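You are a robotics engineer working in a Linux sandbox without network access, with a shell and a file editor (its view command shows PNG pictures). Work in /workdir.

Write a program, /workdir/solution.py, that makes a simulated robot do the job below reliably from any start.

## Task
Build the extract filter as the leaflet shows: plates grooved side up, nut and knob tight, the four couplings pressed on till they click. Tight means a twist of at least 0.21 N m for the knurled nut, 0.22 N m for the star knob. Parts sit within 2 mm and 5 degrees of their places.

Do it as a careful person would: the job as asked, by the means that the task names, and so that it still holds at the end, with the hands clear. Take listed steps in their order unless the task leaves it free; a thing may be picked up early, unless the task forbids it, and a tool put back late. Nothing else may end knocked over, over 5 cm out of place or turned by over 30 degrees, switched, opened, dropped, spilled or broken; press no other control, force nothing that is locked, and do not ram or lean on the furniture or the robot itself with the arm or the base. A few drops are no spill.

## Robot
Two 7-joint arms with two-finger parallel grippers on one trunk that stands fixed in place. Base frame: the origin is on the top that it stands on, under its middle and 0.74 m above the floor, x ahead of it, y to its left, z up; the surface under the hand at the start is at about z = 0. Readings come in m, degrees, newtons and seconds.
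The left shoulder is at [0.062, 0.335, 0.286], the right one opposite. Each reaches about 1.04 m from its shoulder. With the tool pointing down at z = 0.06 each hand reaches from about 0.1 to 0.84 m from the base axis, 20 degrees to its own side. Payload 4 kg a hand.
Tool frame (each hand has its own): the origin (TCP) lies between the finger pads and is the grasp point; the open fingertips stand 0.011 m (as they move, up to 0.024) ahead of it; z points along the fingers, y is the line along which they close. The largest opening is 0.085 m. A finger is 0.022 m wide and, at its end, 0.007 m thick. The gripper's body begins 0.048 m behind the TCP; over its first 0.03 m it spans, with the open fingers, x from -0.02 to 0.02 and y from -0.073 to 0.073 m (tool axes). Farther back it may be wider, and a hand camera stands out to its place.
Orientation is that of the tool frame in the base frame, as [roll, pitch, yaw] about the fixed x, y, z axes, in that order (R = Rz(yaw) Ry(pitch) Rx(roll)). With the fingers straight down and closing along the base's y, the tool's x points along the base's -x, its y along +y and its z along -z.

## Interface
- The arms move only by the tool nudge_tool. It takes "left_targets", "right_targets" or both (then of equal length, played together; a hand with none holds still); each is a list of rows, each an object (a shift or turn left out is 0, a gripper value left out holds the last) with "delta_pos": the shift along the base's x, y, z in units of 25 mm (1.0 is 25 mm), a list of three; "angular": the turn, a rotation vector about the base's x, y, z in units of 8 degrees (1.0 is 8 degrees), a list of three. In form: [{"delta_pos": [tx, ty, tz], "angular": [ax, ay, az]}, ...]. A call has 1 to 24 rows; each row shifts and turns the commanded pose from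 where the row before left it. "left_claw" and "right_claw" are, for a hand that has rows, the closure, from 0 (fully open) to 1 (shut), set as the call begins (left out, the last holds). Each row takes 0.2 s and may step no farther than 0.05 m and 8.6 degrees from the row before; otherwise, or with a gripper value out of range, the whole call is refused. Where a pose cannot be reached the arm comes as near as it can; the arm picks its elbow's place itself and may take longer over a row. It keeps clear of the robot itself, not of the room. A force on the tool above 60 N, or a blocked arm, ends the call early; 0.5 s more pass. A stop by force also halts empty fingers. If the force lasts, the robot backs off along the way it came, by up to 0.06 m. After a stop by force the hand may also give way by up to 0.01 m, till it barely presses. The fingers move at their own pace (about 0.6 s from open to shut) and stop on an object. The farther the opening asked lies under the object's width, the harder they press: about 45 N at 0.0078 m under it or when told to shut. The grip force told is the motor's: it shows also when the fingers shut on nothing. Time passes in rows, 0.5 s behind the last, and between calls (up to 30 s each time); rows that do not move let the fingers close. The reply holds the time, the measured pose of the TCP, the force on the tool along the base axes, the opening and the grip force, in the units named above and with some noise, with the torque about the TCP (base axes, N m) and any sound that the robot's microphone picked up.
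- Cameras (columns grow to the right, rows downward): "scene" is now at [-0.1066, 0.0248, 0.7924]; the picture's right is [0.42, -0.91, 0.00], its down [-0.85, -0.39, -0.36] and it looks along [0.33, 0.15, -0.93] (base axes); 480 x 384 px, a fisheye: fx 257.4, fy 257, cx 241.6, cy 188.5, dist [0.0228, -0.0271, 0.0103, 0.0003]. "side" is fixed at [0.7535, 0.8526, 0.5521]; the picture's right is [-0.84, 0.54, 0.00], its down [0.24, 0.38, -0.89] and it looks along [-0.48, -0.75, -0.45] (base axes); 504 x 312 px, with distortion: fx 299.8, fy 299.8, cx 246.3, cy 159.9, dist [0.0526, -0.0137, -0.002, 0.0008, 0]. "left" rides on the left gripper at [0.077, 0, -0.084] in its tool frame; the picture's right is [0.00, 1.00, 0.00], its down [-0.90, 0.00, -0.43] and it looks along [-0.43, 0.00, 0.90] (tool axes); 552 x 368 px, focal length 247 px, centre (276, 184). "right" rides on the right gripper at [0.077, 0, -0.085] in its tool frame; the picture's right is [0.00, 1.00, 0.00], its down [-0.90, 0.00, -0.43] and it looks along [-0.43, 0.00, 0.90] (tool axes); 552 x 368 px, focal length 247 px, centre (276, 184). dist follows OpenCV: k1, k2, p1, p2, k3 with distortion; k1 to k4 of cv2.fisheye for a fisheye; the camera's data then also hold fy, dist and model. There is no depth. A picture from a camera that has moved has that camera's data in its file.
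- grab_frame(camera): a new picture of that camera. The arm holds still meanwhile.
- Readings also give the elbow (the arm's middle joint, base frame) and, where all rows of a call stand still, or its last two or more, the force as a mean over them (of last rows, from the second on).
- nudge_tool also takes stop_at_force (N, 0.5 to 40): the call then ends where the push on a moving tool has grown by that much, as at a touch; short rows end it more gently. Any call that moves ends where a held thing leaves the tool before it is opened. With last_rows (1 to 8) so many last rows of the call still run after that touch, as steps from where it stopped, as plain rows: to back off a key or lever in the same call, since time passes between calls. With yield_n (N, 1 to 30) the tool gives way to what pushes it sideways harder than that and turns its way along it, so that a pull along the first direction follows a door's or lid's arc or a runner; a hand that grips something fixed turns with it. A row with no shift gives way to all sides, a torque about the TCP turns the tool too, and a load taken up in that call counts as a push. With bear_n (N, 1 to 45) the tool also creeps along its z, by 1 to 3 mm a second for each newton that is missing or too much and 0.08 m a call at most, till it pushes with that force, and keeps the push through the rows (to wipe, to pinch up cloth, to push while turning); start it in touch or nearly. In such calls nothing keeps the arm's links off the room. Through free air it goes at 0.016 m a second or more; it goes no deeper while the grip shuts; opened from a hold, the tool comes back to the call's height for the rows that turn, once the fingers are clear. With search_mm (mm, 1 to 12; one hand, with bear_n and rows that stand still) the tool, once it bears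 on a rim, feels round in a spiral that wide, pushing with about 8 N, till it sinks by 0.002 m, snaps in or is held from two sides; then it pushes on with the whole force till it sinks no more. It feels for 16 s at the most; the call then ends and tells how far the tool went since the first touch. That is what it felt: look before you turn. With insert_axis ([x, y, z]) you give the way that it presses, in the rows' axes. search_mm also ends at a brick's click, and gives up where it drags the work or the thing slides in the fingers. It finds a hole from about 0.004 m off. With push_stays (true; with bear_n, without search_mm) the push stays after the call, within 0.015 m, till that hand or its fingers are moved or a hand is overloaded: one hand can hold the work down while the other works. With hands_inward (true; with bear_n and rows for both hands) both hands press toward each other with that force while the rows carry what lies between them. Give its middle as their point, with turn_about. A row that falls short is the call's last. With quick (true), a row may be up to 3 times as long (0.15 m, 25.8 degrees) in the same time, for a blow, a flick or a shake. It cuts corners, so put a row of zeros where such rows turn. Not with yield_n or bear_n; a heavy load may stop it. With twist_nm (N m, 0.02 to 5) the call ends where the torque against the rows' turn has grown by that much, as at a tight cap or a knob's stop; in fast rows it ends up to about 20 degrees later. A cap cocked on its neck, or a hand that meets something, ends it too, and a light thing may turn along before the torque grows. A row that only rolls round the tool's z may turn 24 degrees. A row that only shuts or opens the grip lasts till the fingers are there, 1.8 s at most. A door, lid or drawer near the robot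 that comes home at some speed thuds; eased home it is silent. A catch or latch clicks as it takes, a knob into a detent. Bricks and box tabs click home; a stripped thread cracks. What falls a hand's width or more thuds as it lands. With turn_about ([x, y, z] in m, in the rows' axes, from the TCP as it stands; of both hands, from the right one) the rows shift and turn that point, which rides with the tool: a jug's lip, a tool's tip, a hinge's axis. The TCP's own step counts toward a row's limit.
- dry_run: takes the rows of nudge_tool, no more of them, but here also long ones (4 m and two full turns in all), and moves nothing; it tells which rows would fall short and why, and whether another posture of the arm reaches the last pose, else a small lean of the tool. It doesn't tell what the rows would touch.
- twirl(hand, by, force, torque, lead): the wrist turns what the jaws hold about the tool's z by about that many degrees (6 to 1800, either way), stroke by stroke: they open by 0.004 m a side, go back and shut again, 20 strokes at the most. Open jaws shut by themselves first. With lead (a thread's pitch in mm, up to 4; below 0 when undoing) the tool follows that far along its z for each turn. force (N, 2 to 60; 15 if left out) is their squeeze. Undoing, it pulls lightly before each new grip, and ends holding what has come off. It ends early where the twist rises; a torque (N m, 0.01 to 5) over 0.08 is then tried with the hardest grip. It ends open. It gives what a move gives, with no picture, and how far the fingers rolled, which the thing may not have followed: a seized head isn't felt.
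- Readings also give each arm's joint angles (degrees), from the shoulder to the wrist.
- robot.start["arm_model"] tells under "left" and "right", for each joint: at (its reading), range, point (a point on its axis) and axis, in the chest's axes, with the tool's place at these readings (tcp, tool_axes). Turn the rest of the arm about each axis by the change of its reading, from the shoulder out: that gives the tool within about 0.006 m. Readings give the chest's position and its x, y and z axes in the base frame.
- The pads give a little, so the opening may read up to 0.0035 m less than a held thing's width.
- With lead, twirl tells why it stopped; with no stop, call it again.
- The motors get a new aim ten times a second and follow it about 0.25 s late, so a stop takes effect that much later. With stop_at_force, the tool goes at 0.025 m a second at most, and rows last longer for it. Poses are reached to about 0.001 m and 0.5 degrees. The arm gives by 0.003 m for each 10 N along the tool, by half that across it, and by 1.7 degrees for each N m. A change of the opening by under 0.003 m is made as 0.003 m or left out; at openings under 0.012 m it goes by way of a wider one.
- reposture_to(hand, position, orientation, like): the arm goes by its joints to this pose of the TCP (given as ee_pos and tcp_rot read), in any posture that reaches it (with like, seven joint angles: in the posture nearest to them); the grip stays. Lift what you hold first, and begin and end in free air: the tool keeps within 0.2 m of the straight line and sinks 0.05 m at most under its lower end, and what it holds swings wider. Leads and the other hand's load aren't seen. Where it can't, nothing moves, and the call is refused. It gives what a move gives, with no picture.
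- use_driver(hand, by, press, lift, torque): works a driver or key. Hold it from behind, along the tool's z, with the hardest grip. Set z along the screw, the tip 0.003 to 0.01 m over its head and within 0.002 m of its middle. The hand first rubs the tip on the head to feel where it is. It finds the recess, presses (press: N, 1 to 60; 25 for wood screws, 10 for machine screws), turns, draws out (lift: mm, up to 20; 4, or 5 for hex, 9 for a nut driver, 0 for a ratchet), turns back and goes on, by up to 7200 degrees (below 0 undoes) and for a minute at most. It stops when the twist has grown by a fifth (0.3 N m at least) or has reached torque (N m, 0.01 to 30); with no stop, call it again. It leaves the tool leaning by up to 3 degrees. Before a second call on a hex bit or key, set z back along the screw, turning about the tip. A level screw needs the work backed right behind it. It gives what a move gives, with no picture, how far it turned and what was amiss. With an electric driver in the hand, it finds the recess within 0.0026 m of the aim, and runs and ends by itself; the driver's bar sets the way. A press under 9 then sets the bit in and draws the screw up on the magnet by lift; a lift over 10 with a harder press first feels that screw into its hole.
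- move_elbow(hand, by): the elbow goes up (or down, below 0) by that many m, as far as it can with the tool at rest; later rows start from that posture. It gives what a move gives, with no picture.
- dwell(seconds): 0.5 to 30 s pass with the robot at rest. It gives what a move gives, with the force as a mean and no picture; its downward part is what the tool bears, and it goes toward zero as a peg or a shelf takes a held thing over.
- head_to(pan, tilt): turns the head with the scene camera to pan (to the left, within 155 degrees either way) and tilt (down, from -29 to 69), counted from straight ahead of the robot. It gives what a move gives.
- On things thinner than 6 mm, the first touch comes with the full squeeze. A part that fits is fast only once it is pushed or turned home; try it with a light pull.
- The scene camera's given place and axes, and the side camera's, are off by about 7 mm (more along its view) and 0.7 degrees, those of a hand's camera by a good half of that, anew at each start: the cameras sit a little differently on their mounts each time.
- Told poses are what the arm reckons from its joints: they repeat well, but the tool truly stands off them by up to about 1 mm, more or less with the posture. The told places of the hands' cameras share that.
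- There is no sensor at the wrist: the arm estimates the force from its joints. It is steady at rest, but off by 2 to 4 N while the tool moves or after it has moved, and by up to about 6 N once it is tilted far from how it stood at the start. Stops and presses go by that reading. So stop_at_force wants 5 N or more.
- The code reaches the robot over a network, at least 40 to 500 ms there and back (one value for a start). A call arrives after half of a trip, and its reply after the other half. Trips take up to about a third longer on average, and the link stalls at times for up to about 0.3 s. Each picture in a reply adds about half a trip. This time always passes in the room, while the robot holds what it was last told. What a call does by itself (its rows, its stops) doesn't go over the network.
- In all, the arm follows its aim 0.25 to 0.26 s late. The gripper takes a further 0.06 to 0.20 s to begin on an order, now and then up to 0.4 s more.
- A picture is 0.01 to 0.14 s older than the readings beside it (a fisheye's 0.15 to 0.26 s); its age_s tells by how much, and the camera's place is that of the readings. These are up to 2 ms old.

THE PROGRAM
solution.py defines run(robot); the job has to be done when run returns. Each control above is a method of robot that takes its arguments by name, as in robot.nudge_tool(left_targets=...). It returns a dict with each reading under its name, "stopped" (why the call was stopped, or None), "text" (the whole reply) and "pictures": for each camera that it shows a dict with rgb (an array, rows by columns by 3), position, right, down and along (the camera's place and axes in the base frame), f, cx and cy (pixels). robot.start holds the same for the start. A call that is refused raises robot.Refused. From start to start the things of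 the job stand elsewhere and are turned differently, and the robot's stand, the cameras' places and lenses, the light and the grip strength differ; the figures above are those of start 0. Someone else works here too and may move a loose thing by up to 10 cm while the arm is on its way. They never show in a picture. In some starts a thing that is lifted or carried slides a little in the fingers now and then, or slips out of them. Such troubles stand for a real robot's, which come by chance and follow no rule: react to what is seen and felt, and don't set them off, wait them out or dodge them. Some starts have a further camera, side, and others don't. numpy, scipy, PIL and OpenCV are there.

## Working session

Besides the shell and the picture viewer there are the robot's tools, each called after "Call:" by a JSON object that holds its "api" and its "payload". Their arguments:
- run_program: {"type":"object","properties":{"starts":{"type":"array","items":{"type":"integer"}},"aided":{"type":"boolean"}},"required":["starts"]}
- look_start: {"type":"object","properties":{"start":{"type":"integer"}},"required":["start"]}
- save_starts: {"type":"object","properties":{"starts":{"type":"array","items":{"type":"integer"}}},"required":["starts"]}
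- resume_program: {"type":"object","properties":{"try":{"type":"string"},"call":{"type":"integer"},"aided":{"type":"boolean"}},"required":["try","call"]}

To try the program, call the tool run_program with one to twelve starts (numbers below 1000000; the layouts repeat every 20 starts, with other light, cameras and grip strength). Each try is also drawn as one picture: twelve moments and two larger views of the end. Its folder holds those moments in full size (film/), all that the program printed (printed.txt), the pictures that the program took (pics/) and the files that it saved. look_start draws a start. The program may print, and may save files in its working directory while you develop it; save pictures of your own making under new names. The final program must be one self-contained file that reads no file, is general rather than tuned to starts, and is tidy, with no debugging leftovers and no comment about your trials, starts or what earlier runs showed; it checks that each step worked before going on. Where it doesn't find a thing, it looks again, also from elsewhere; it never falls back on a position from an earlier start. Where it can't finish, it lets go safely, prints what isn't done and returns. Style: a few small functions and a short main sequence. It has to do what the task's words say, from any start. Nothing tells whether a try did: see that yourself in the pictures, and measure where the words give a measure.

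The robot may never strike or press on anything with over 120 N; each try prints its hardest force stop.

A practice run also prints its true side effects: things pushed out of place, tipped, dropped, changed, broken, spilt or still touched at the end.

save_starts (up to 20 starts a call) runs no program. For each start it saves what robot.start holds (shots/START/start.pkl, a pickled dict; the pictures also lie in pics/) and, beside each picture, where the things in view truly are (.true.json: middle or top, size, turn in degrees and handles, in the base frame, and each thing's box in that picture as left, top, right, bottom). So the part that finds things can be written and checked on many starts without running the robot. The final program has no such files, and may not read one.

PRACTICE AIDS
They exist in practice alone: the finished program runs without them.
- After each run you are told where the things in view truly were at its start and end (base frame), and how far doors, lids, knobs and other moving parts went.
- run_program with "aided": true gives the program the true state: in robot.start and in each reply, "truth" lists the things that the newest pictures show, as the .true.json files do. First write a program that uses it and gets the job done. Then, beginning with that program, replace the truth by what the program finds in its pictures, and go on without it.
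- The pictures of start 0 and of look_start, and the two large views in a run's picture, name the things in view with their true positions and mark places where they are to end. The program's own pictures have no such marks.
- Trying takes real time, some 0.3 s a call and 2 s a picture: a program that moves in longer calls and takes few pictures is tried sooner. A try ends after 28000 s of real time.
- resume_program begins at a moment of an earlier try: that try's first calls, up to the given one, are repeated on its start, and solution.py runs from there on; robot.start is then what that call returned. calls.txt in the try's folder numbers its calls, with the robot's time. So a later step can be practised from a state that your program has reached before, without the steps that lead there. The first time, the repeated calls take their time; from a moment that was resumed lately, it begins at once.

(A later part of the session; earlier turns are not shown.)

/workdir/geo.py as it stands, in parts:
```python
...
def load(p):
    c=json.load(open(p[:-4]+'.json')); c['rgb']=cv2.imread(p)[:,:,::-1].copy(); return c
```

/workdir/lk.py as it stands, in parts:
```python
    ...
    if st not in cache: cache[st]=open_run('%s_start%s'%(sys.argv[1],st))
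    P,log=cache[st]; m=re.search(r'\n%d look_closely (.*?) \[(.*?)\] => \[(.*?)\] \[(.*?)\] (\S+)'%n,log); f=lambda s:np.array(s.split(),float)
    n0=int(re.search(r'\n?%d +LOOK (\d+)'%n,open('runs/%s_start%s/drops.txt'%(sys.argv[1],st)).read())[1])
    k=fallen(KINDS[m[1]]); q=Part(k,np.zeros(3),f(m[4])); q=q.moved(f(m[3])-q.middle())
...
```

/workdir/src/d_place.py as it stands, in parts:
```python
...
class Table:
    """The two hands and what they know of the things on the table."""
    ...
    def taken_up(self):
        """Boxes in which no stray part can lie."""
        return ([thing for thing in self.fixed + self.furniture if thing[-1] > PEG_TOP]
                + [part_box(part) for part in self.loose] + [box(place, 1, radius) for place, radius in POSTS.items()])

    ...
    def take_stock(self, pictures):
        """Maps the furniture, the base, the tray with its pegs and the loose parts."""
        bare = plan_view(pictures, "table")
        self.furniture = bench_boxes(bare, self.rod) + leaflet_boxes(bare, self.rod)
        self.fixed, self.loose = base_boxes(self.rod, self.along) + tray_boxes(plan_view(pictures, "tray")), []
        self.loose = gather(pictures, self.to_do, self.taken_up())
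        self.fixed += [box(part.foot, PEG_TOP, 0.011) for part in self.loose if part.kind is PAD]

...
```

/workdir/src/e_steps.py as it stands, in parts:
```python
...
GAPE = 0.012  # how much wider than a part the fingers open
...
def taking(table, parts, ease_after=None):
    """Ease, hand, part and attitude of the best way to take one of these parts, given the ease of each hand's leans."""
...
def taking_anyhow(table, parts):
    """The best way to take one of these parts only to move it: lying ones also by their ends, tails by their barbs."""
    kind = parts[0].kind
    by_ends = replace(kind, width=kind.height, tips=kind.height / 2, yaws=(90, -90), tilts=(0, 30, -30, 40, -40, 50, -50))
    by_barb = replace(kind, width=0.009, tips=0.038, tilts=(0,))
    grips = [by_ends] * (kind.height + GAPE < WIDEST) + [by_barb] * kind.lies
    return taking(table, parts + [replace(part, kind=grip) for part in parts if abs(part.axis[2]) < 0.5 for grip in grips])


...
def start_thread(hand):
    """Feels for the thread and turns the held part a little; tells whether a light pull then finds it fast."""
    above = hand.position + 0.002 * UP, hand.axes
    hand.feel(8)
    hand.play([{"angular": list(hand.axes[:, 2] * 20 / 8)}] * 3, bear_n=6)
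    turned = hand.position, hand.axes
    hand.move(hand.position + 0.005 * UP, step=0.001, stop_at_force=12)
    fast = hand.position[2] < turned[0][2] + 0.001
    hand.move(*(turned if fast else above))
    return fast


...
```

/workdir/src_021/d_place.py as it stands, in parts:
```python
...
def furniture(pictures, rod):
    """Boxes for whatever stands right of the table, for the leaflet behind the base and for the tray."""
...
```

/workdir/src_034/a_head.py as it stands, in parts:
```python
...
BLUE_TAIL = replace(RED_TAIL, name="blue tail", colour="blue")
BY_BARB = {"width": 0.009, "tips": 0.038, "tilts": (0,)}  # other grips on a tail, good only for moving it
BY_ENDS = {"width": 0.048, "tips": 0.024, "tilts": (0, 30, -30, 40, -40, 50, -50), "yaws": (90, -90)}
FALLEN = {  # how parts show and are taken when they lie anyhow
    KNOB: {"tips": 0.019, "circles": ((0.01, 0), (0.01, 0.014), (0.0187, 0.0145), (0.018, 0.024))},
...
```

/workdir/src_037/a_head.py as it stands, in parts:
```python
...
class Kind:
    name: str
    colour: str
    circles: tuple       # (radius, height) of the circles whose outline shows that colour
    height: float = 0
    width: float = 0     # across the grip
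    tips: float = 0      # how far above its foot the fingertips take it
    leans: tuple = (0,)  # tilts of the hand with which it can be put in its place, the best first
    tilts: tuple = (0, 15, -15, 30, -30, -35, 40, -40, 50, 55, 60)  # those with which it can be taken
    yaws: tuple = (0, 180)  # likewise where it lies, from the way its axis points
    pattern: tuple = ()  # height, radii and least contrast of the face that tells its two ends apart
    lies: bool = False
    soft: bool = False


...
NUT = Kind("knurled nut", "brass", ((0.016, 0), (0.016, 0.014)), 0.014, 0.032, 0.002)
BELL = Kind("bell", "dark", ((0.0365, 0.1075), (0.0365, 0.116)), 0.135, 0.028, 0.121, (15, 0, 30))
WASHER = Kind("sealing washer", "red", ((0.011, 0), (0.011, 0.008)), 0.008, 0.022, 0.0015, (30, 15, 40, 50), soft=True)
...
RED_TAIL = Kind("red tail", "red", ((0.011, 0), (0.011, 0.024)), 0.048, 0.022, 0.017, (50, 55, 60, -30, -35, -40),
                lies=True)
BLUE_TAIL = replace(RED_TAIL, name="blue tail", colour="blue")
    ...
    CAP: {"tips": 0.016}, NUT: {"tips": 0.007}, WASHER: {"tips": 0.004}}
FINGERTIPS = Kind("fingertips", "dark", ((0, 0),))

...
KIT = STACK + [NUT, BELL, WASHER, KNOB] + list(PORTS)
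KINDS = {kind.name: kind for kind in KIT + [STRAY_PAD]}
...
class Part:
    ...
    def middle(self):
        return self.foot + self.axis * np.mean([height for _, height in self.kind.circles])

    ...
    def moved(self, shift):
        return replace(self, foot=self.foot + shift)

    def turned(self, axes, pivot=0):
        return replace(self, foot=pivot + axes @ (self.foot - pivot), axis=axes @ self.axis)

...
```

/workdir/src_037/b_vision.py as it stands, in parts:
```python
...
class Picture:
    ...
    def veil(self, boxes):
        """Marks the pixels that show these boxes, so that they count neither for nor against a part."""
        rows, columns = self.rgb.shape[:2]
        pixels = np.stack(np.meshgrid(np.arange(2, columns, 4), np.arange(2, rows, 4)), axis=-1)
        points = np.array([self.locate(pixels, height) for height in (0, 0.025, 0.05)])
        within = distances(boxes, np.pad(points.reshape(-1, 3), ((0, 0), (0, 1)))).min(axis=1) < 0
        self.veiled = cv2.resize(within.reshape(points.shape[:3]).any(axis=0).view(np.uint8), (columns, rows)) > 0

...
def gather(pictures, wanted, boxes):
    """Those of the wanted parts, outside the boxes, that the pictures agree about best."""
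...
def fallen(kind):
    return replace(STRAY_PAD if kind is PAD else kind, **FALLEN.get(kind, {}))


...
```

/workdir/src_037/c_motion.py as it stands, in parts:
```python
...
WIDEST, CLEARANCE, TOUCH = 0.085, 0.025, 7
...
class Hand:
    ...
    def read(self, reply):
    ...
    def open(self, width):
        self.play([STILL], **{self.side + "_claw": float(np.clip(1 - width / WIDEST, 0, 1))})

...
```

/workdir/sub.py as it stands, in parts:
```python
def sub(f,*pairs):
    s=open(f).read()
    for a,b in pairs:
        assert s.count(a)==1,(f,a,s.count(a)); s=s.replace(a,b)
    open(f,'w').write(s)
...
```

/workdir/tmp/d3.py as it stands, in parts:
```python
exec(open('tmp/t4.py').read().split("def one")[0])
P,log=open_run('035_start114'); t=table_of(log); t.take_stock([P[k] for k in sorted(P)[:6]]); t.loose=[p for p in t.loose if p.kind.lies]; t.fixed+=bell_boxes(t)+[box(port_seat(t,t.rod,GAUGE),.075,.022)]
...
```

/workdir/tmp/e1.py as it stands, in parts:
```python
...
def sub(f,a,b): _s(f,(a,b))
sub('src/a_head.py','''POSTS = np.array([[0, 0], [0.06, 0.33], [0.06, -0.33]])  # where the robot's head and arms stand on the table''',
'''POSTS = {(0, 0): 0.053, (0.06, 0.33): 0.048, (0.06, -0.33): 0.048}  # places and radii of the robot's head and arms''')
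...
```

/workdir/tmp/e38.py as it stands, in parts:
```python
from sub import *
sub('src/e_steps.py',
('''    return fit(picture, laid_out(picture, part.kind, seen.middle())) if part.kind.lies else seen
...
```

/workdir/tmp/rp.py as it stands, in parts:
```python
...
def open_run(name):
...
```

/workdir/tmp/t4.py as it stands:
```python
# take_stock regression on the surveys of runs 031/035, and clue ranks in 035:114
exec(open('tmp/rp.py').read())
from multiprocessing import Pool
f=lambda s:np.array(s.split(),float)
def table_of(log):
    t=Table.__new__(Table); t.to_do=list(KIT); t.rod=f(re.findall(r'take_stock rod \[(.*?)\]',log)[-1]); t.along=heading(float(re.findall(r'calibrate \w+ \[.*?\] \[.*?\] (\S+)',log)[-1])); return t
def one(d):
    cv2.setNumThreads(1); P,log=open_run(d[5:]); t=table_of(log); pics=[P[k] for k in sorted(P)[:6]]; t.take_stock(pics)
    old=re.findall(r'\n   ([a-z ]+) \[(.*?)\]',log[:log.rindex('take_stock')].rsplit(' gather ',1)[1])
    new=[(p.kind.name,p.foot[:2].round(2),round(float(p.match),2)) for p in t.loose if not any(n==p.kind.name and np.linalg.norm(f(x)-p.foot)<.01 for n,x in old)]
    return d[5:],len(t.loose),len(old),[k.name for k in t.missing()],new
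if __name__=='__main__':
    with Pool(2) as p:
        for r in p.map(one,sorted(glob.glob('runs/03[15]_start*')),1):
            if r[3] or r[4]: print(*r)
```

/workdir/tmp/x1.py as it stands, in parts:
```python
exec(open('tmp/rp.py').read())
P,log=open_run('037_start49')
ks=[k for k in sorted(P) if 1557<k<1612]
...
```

```bash
cd /workdir; cat > tmp/x2.py <<'E'
exec(open('tmp/t4.py').read().split('def one')[0])
class R: start=pickle.load(open('shots/0/start.pkl','rb'))
def full(name,done):
    P,log=open_run(name); t=Table(R); t0=table_of(log); t.rod,t.along=t0.rod,t0.along
    t.take_stock([P[k] for k in sorted(P)[:6]]); t.loose=[p for p in t.loose if p.kind not in KIT[:done]]; return t,P,log
if __name__=='__main__':
  for name,n in (('037_start50',470),('037_start57',587)):
    t,P,log=full(name,13); m=re.search(r'\n%d look_closely (.*?) \[(.*?)\] => \[(.*?)\] \[(.*?)\] (\S+)'%n,log)
    q=Part(fallen(BELL),np.zeros(3),f(m[4])); q=q.moved(f(m[3])-q.middle()); print(name,q.foot,q.axis,t.rod,t.furniture[2][:4])
    for tips,w in ((.112,.073),(.08,.073),(.06,.073),(.03,.073),(.127,.028)):
        r=taking(t,[replace(q,kind=replace(q.kind,tips=tips,width=w))]); r2=taking(t,[replace(q,kind=replace(q.kind,tips=tips,width=w))],righting)
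        print(tips,w,round(r[0],1),r[1].side,round(r2[0],1))
  t,P,log=full('037_start49',18)
  for ks in ([k for k in sorted(P) if 1557<k<1590],[k for k in sorted(P) if 1590<k<1612]):
    pics=[P[k] for k in ks]
    for p in pics: p.veil(t.taken_up())
    print([(q.foot,q.match) for q in gather(pics,[replace(BLUE_TAIL,lies=False)],t.taken_up())])
E
OMP_NUM_THREADS=1 timeout 300 python3 tmp/x2.py
```

```text
037_start50 [0.2232 0.2655 0.0363] [-0.9985  0.0542  0.0095] [0.2965 0.11   0.    ] [np.float64(0.5398051240207865), np.float64(0.1719194821004708), np.float64(0.9975640502598242), np.float64(-0.0697564737441253)]
0.112 0.073 -15.5 left -15.5
0.08 0.073 7.6 left 3.6
0.06 0.073 8.6 right 3.9
0.03 0.073 11.6 right 4.5
0.127 0.028 -24.3 left -24.3
037_start57 [ 0.3723 -0.2049  0.036 ] [0.8472 0.5312 0.0051] [ 0.2878 -0.0969  0.    ] [np.float64(0.5649512661615282), np.float64(-0.08279195973619949), np.float64(0.9993908270190958), np.float64(-0.03489949670250097)]
0.112 0.073 -12.8 left -12.8
0.08 0.073 14.9 right 4.5
0.06 0.073 14.9 right 4.6
0.03 0.073 14.7 right 5.7
0.127 0.028 -16.1 right -16.1
[(array([ 0.3824,  0.2078, -0.    ]), np.float64(0.9))]
[(array([0.3828, 0.2077, 0.    ]), np.float64(0.7708333333333334))]
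```

```bash
cd /workdir; cat > tmp/e38b.py <<'E'
from sub import *
sub('src/a_head.py',
('''    lies: bool = False
''','''    handles: tuple = ()  # width and tips of other grips by which it can be moved where it lies
    lies: bool = False
'''),
('''0.135, 0.028, 0.121, (15, 0, 30))''','''0.135, 0.028, 0.121, (15, 0, 30),
            handles=((0.073, 0.06),))'''),
('''                lies=True)''','''                handles=((0.009, 0.038),), lies=True)'''))
sub('src/e_steps.py',
('lying ones also by their ends, tails by their barbs','lying ones also by their ends or handles'),
('''    by_barb = replace(kind, width=0.009, tips=0.038, tilts=(0,))
    grips = [by_ends] * (kind.height + GAPE < WIDEST) + [by_barb] * kind.lies
''','''    grips = [replace(kind, width=width, tips=tips, tilts=(0,)) for width, tips in kind.handles]
    grips += [by_ends] * (kind.height + GAPE < WIDEST)
'''))
E
PYTHONPATH=. python3 tmp/e38b.py; cat > tmp/x3.py <<'E'
exec(open('tmp/x2.py').read().split("if __name__=='__main__':\n  for")[0])
for name,n in (('037_start50',470),('037_start57',587)):
    t,P,log=full(name,13); m=re.search(r'\n%d look_closely (.*?) \[(.*?)\] => \[(.*?)\] \[(.*?)\] (\S+)'%n,log)
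    q=Part(fallen(BELL),np.zeros(3),f(m[4])); q=q.moved(f(m[3])-q.middle()); r=taking_anyhow(t,[q]); print(r[0],r[1].side,r[2].kind.tips)
E
OMP_NUM_THREADS=1 timeout 300 python3 tmp/x3.py; python3 dv.py 037 45 knob 8;  python3 dv.py 037 45 gauge 14 all; grep -h STEP runs/037_start*/drops.txt | awk '$NF>150' | cut -d' ' -f2- | sort | head -70 | tr '\n' ';'
```

```text
-15.537279050566383 left 0.112
14.896707214910835 right 0.06
== 45
1057 DROP star knob [ 0.266 -0.102 0.113]
1112 LOOK 1088 star knob [ 0.351 -0.056 0.013] tilt 0 match 0.69 [('star knob', (0.355, -0.055, 0.017), 90)]
1112 miss [] []
1137 ! the star knob did not get tight
1179 LOOK 1158 star knob [ 0.242 -0.024 0.015] tilt 1 match 0.18 []
1200 LOOK 1179 star knob [0.242 0.059 0.011] tilt 179 match 0.12 []
1221 LOOK 1200 star knob [ 0.347 -0.089 0.011] tilt 178 match 0.21 []
1221 miss ['star knob'] [('star knob', (0.19, -0.39, -0.73), 180)]
== 45
1548 DROP gauge [0.415 0.263 0.046]
1590 LOOK 1571 gauge [ 0.355 -0.09 0.018] tilt 178 match 0.23 []
1616 LOOK 1590 gauge [0.459 0.203 0.023] tilt 93 match 0.57 []
1622 ! the gauge is not in the fingers
1676 LOOK 1651 gauge [0.46 0.205 0.024] tilt 96 match 0.54 []
1687 ! the gauge is not in the fingers
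1739 LOOK 1711 gauge [ 0.236 -0.09 0.018] tilt 178 match 0.35 []
1766 LOOK 1739 gauge [0.355 0.111 0.018] tilt 178 match 0.25 []
1785 LOOK 1766 gauge [0.487 0.129 0.024] tilt 51 match 0.05 []
1808 LOOK 1785 drain cap [0.446 0.19 0.01 ] tilt 0 match 0.88 []
1808 miss ['gauge'] []
1808 ! no gauge is to be seen
1869 LOOK 1842 gauge [0.474 0.215 0.019] tilt 177 match 0.67 []
1912 LOOK 1885 gauge [ 0.395 -0.353 0.019] tilt 69 match 0.81 [('pressure gauge', (0.392, -0.352, 0.018), 68)]
STEP bell FAILED calls 406;STEP bell FAILED calls 426;STEP bell ok calls 161;STEP bell ok calls 291;STEP bell ok calls 412;STEP blue tail FAILED calls 225;STEP blue tail FAILED calls 225;STEP blue tail FAILED calls 257;STEP blue tail FAILED calls 330;STEP drain cap FAILED calls 484;STEP drain cap FAILED calls 526;STEP drain cap ok calls 195;STEP drain cap ok calls 223;STEP drain cap ok calls 225;STEP drain cap ok calls 375;STEP filter pad FAILED calls 488;STEP filter pad FAILED calls 500;STEP filter pad ok calls 167;STEP gauge ok calls 170;STEP gauge ok calls 170;STEP gauge ok calls 171;STEP gauge ok calls 177;STEP gauge ok calls 184;STEP gauge ok calls 184;STEP gauge ok calls 185;STEP gauge ok calls 193;STEP gauge ok calls 198;STEP gauge ok calls 200;STEP gauge ok calls 513;STEP knurled nut FAILED calls 279;STEP knurled nut ok calls 160;STEP knurled nut ok calls 222;STEP knurled nut ok calls 226;STEP knurled nut ok calls 289;STEP knurled nut ok calls 474;STEP sealing washer FAILED calls 251;STEP sealing washer FAILED calls 291;STEP star knob FAILED calls 267;STEP star knob FAILED calls 491;STEP star knob ok calls 154;STEP star knob ok calls 159;STEP star knob ok calls 161;STEP star knob ok calls 164;STEP star knob ok calls 169;STEP star knob ok calls 187;STEP star knob ok calls 191;
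```

```bash
cd /workdir; cat > tmp/e38c.py <<'E'
from sub import *
sub('src/a_head.py',
('''    handles: tuple = ()  # width and tips of other grips by which it can be moved where it lies
''',''),
('''0.135, 0.028, 0.121, (15, 0, 30),
            handles=((0.073, 0.06),))''','''0.135, 0.028, 0.121, (15, 0, 30))'''),
('''                handles=((0.009, 0.038),), lies=True)''','''                lies=True)'''),
('''FINGERTIPS = ''','''BARB = {"width": 0.009, "tips": 0.038, "tilts": (0,)}
HANDLES = {BELL: {"tips": 0.06}, RED_TAIL: BARB, BLUE_TAIL: BARB}  # other grips by which lying parts can be moved
FINGERTIPS = '''))
sub('src/e_steps.py',
('''    grips = [replace(kind, width=width, tips=tips, tilts=(0,)) for width, tips in kind.handles]
    grips += [by_ends] * (kind.height + GAPE < WIDEST)
''','''    grips = [replace(kind, **HANDLES.get(KINDS[kind.name], {}))] + [by_ends] * (kind.height + GAPE < WIDEST)
'''))
E
PYTHONPATH=. python3 tmp/e38c.py; OMP_NUM_THREADS=1 timeout 300 python3 tmp/x3.py; grep -h "LOOK.*star knob.*('star knob" runs/03[47]_start*/drops.txt | sed -E "s/.*\] tilt ([0-9]+) match ([0-9.]+).*'star knob', \([^)]*\), ([0-9]+).*/\1:\3:\2/" | tr '\n' ' '; timeout 200 python3 lk.py 037 45:1112; W=160 ./sh.sh 037 45 1113 1138 | grep -v -E "placing|travel"
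```

```text
8.628504198743968 right 0.06
14.896707214910835 right 0.06
88:90:0.86 0:0:0.82 94:90:0.82 0:0:0.80 0:0:0.83 72:65:0.81 71:65:0.80 77:65:0.79 71:65:0.83 75:65:0.82 0:65:0.82 1:0:0.83 93:90:0.87 0:0:0.81 178:180:0.91 87:90:0.86 74:66:0.85 0:0:0.83 84:90:0.86 87:90:0.87 0:0:0.83 71:65:0.86 0:0:0.82 89:90:0.87 0:0:0.83 0:90:0.69 178:180:0.92 86:90:0.87 0:0:0.82 177:180:0.91 177:180:0.91 89:90:0.87 0:0:0.82 177:180:0.91 89:90:0.85 0:0:0.82 178:180:0.94 87:90:0.86 0:0:0.83 178:180:0.92 86:90:0.87 0:0:0.82 178:180:0.91 87:90:0.88 0:0:0.82 179:180:0.93 86:90:0.88 0:0:0.82 88:90:0.85 91:90:0.86 0:0:0.81 1113 l 2693.9 [0.3399 0.5589 0.4013] 89/11 F [-0.9, -0.4, -1.0] op 0.049 0.0 1 claw
1114 r 2698.7 [ 0.3253 -0.4803 0.3585] -78/12 F [-0.4, 0.2, 0.5] op 0.0851 0.0 20
1115 r 2700.2 [ 0.3406 -0.5601 0.3994] -90/12 F [-0.8, 0.4, 0.5] op 0.0851 0.2 4
1116 l 2703.9 [0.3204 0.4211 0.3317] -248/4 F [-0.8, 1.7, -0.5] op 0.049 0.0 14
1117 l 2707.6 [0.3463 0.1803 0.1888] -202/-2 F [0.0, 0.6, -2.2] op 0.049 0.0 14
1118 l 2711.1 [ 0.351 -0.0555 0.1858] -179/0 F [-0.8, 1.1, -1.7] op 0.049 0.1 14
1119 l 2715.4 [ 0.351 -0.0557 0.0973] -180/0 F [-1.2, 0.5, -1.3] op 0.049 0.1 2 ['saf']
1120 fit sight star knob [ 0.3514 -0.0563 0. ] shift mm [ 0.2 -0.3 0. ] match 0.54
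1121 l 2718.1 [ 0.3517 -0.0566 0.0567] -180/0 F [-0.4, 0.7, -1.4] op 0.049 0.1 1 ['saf']
1122 l 2720.3 [ 0.3514 -0.0565 0.0301] -180/0 F [-0.3, 0.4, 0.9] op 0.049 0.1 STOP1 the force on t 1 ['saf']
1123 l 2721.2 [ 0.3516 -0.0579 0.0295] -180/0 F [-0.6, 0.5, 4.9] op 0.0498 0.9 1 ['saf']
1124 fit is_there star knob [ 0.3516 -0.0535 -0.0001] shift mm [ 0.2 2.7 -0.1] match 0.00
1125 l 2723.1 [ 0.3516 -0.0584 0.0311] -180/0 F [-0.8, -0.6, 7.2] op 0.0414 53.6 1 claw
1126 l 2724.1 [ 0.3516 -0.0557 0.0669] -180/0 F [0.1, 1.4, -1.4] op 0.0414 53.7 foot [ 0.3513 -0.0559 0.0358] 1
1127 l 2728.4 [0.2908 0.0083 0.2744] -209/0 F [-1.1, 1.0, -1.9] op 0.0414 53.8 foot [0.2908 0.0085 0.2433] 17
1128 l 2730.9 [0.2911 0.0104 0.2302] -210/0 F [0.2, 0.4, -1.7] op 0.0414 53.8 foot [0.2911 0.0104 0.1991] 1 ['saf']
1129 fit line_up star knob [0.2936 0.0117 0.198 ] shift mm [ 2.5 1.4 -1.1] match 0.40
1130 l 2732.1 [0.289 0.0074 0.2233] -210/0 F [0.1, 1.2, -1.4] op 0.0414 54.0 foot [0.2913 0.0091 0.1911] 1
1131 l 2733.4 [0.2882 0.0083 0.2101] -210/0 F [-1.6, 1.1, 1.4] op 0.0414 54.1 foot [0.2905 0.0099 0.1779] 1 ['saf']
1132 l 2750.6 [0.289 0.0058 0.2101] -209/0 F [2.3, 1.4, 6.5] op 0.0414 53.8 foot [0.2916 0.0073 0.178 ] 2 [feel]
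1133 l 2752.8 [0.2865 0.0061 0.2101] -269/0 F [-1.9, 0.9, 4.5] op 0.0414 54.2 foot [0.2892 0.0047 0.178 ] 3 ['bear_n']
1134 l 2754.8 [0.2864 0.0065 0.2108] -269/0 F [-0.9, 1.5, -2.7] op 0.0414 53.6 foot [0.2891 0.0052 0.1787] 6 ['saf']
1135 l 2755.7 [0.2864 0.0065 0.2109] -269/0 F [-0.9, 1.4, -2.8] op 0.0414 53.5 foot [0.2891 0.0052 0.1788] 1
1135 start_thread True 23.6
1136 twirl 190.0 the grip shut on nothing [0.286, 0.0067, 0.2078] thud
1137 l 2781.0 [0.286 0.007 0.2875] 79/0 F [-0.7, 1.1, -1.0] op 0.0 43.5 2
1137 !!! Setback: the star knob did not get tight
1138 l 2782.1 [0.286 0.007 0.2875] 79/0 F [-0.7, 1.1, -1.1] op 0.0122 0.0 1 claw
```

View /workdir/tmp/v.png

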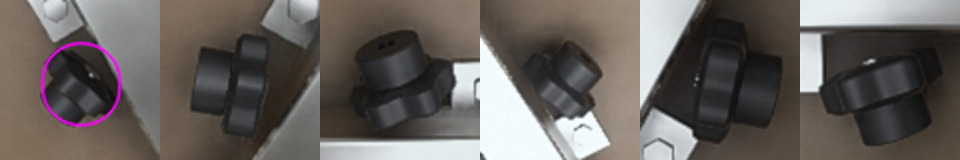

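```bash
cd /workdir; python3 - <<'E'
import glob,re
out=[]
for f in sorted(glob.glob('runs/03[157]_start*/log.txt')):
    L=[l for l in open(f).read().split('\n')]
    for i,l in enumerate(L):
        if ' start_thread ' in l:
            P=[m for m in L[i-6:i] if ' play ' in m][-3:]
            g=[re.search(r'\[\s*\S+\s+\S+\s+(\S+)\s*\] yaw.*F \[.*, (\S+)\] op (\S+)',m) for m in P]
            nxt=[m for m in L[i:i+14] if ' twirl ' in m]
            out.append('%s %s %s dz%.1f F%s>%s op%.1f %s'%(f[5:17].replace('_start',':').strip('/'),'nut' if float(g[0][1])<.17 else 'knob',l.split()[2][0],1000*(float(g[1][1])-float(g[0][1])),g[0][2],g[1][2],1000*float(g[0][3]),'S' if 'force' in P[1].split('op')[1][:90].replace('stop_at_force','') else ''))
for k in ('nut','knob'): print('; '.join(o.replace(' '+k,'') for o in out if k in o),'\n')
E
```

```text
035:112 T dz0.0 F3.4>-4.8 op30.4 ; 035:113 T dz0.0 F5.3>-1.8 op30.4 ; 035:114 T dz0.0 F6.1>-5.8 op30.8 ; 035:115 T dz0.0 F5.6>-6.3 op30.4 ; 035:116 T dz0.0 F4.2>-5.4 op31.6 ; 035:117 T dz-0.1 F3.7>-3.3 op30.4 ; 035:118 T dz0.0 F4.3>-3.5 op30.4 ; 035:119 T dz0.0 F3.1>-8.3 op30.3 ; 035:120 T dz0.0 F4.6>-2.9 op31.6 ; 035:121 T dz0.0 F7.7>-2.4 op30.4 ; 035:122 T dz0.0 F6.1>-4.7 op30.4 ; 035:123 T dz0.0 F4.8>-1.1 op32.0 ; 037:41 T dz0.1 F7.4>-4.7 op30.5 ; 037:43 T dz0.0 F7.3>-1.4 op30.4 ; 037:45 T dz0.9 F5.6>-2.9 op30.4 ; 037:45 T dz0.0 F6.4>-5.0 op31.5 ; 037:46 T dz0.0 F4.4>-5.8 op31.8 ; 037:47 F dz1.3 F4.7>-1.7 op30.4 ; 037:47 F dz1.5 F6.0>-2.9 op30.4 ; 037:47 F dz1.7 F2.8>-3.6 op30.4 ; 037:47 T dz0.0 F3.3>-5.9 op30.4 ; 037:49 T dz0.0 F4.2>-2.4 op31.7 ; 037:49 F dz2.4 F4.4>-0.8 op32.0 ; 037:49 F dz2.7 F3.3>-2.0 op32.0 ; 037:49 F dz2.0 F4.7>-0.9 op32.0 ; 037:49 T dz0.0 F4.8>-7.6 op30.4 ; 037:50 T dz0.1 F6.2>1.7 op30.4 ; 037:52 T dz0.0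 F6.3>-3.4 op30.4 ; 037:54 T dz0.0 F2.4>-7.9 op31.3 ; 037:56 T dz0.0 F5.9>-5.2 op30.4 ; 037:57 T dz0.0 F5.2>-3.6 op30.4  

035:112 T dz0.0 F8.4>-3.1 op34.8 ; 035:113 T dz0.0 F5.6>-2.8 op34.4 ; 035:114 T dz0.0 F3.4>-3.0 op39.6 ; 035:115 T dz-0.1 F8.0>-6.4 op34.8 ; 035:116 T dz0.1 F1.2>-6.5 op34.3 ; 035:117 T dz0.1 F5.2>-5.5 op39.1 ; 035:118 T dz0.0 F3.2>-9.5 op34.7 ; 035:119 T dz0.0 F4.7>-3.1 op34.3 ; 035:120 T dz0.0 F7.0>-2.5 op34.8 ; 035:121 T dz0.0 F4.5>-3.7 op34.4 ; 035:122 T dz0.0 F4.4>-6.1 op39.6 ; 035:123 T dz0.0 F4.4>-8.4 op39.7 ; 037:41 T dz0.0 F7.4>-3.8 op34.4 ; 037:43 T dz-0.1 F5.9>0.8 op39.5 ; 037:45 T dz0.7 F4.5>-2.7 op41.4 ; 037:46 T dz0.0 F5.6>-5.1 op34.8 ; 037:47 T dz0.0 F4.5>-6.1 op34.4 ; 037:50 T dz0.0 F6.9>0.0 op39.6 ; 037:52 T dz0.0 F5.4>-5.3 op35.0 ; 037:54 T dz0.0 F7.1>-1.2 op39.1 ; 037:56 T dz0.0 F5.2>-4.4 op34.3 ; 037:57 T dz0.0 F6.0>0.6 op39.7 ; 037:58 T dz0.0 F5.6>-3.6 op38.0  
```

```bash
cd /workdir; python3 - <<'E'
from sub import *
sub('src/e_steps.py',('fast = hand.position[2] < turned[0][2] + 0.001','fast = hand.position[2] < turned[0][2] + 0.0004'))
E
cp -r src src_038; ./build.sh dev/log.py; export OMP_NUM_THREADS=1; timeout 250 python3 tmp/fake.py 30; timeout 250 python3 tmp/fake2.py 30 | tail -5
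```

```text
1408 solution.py
30 ok 417 calls 0 log errors
filter pad 20: lean 20 -> tilt 0 z -0.000
filter pad 90: lean 90 -> tilt 30 z 0.000 lean -105 -> tilt 65 z 0.000 lean -105 -> tilt 65 z 0.000 lean -105 -> tilt 65 z 0.000
knurled nut 90: lean 60 -> tilt 0 z -0.000
sealing washer 90: lean 60 -> tilt 0 z 0.000
the nut did not take the thread [(array([ 0.4, -0.4,  0. ]), array([0., 0., 1.]))] []
```

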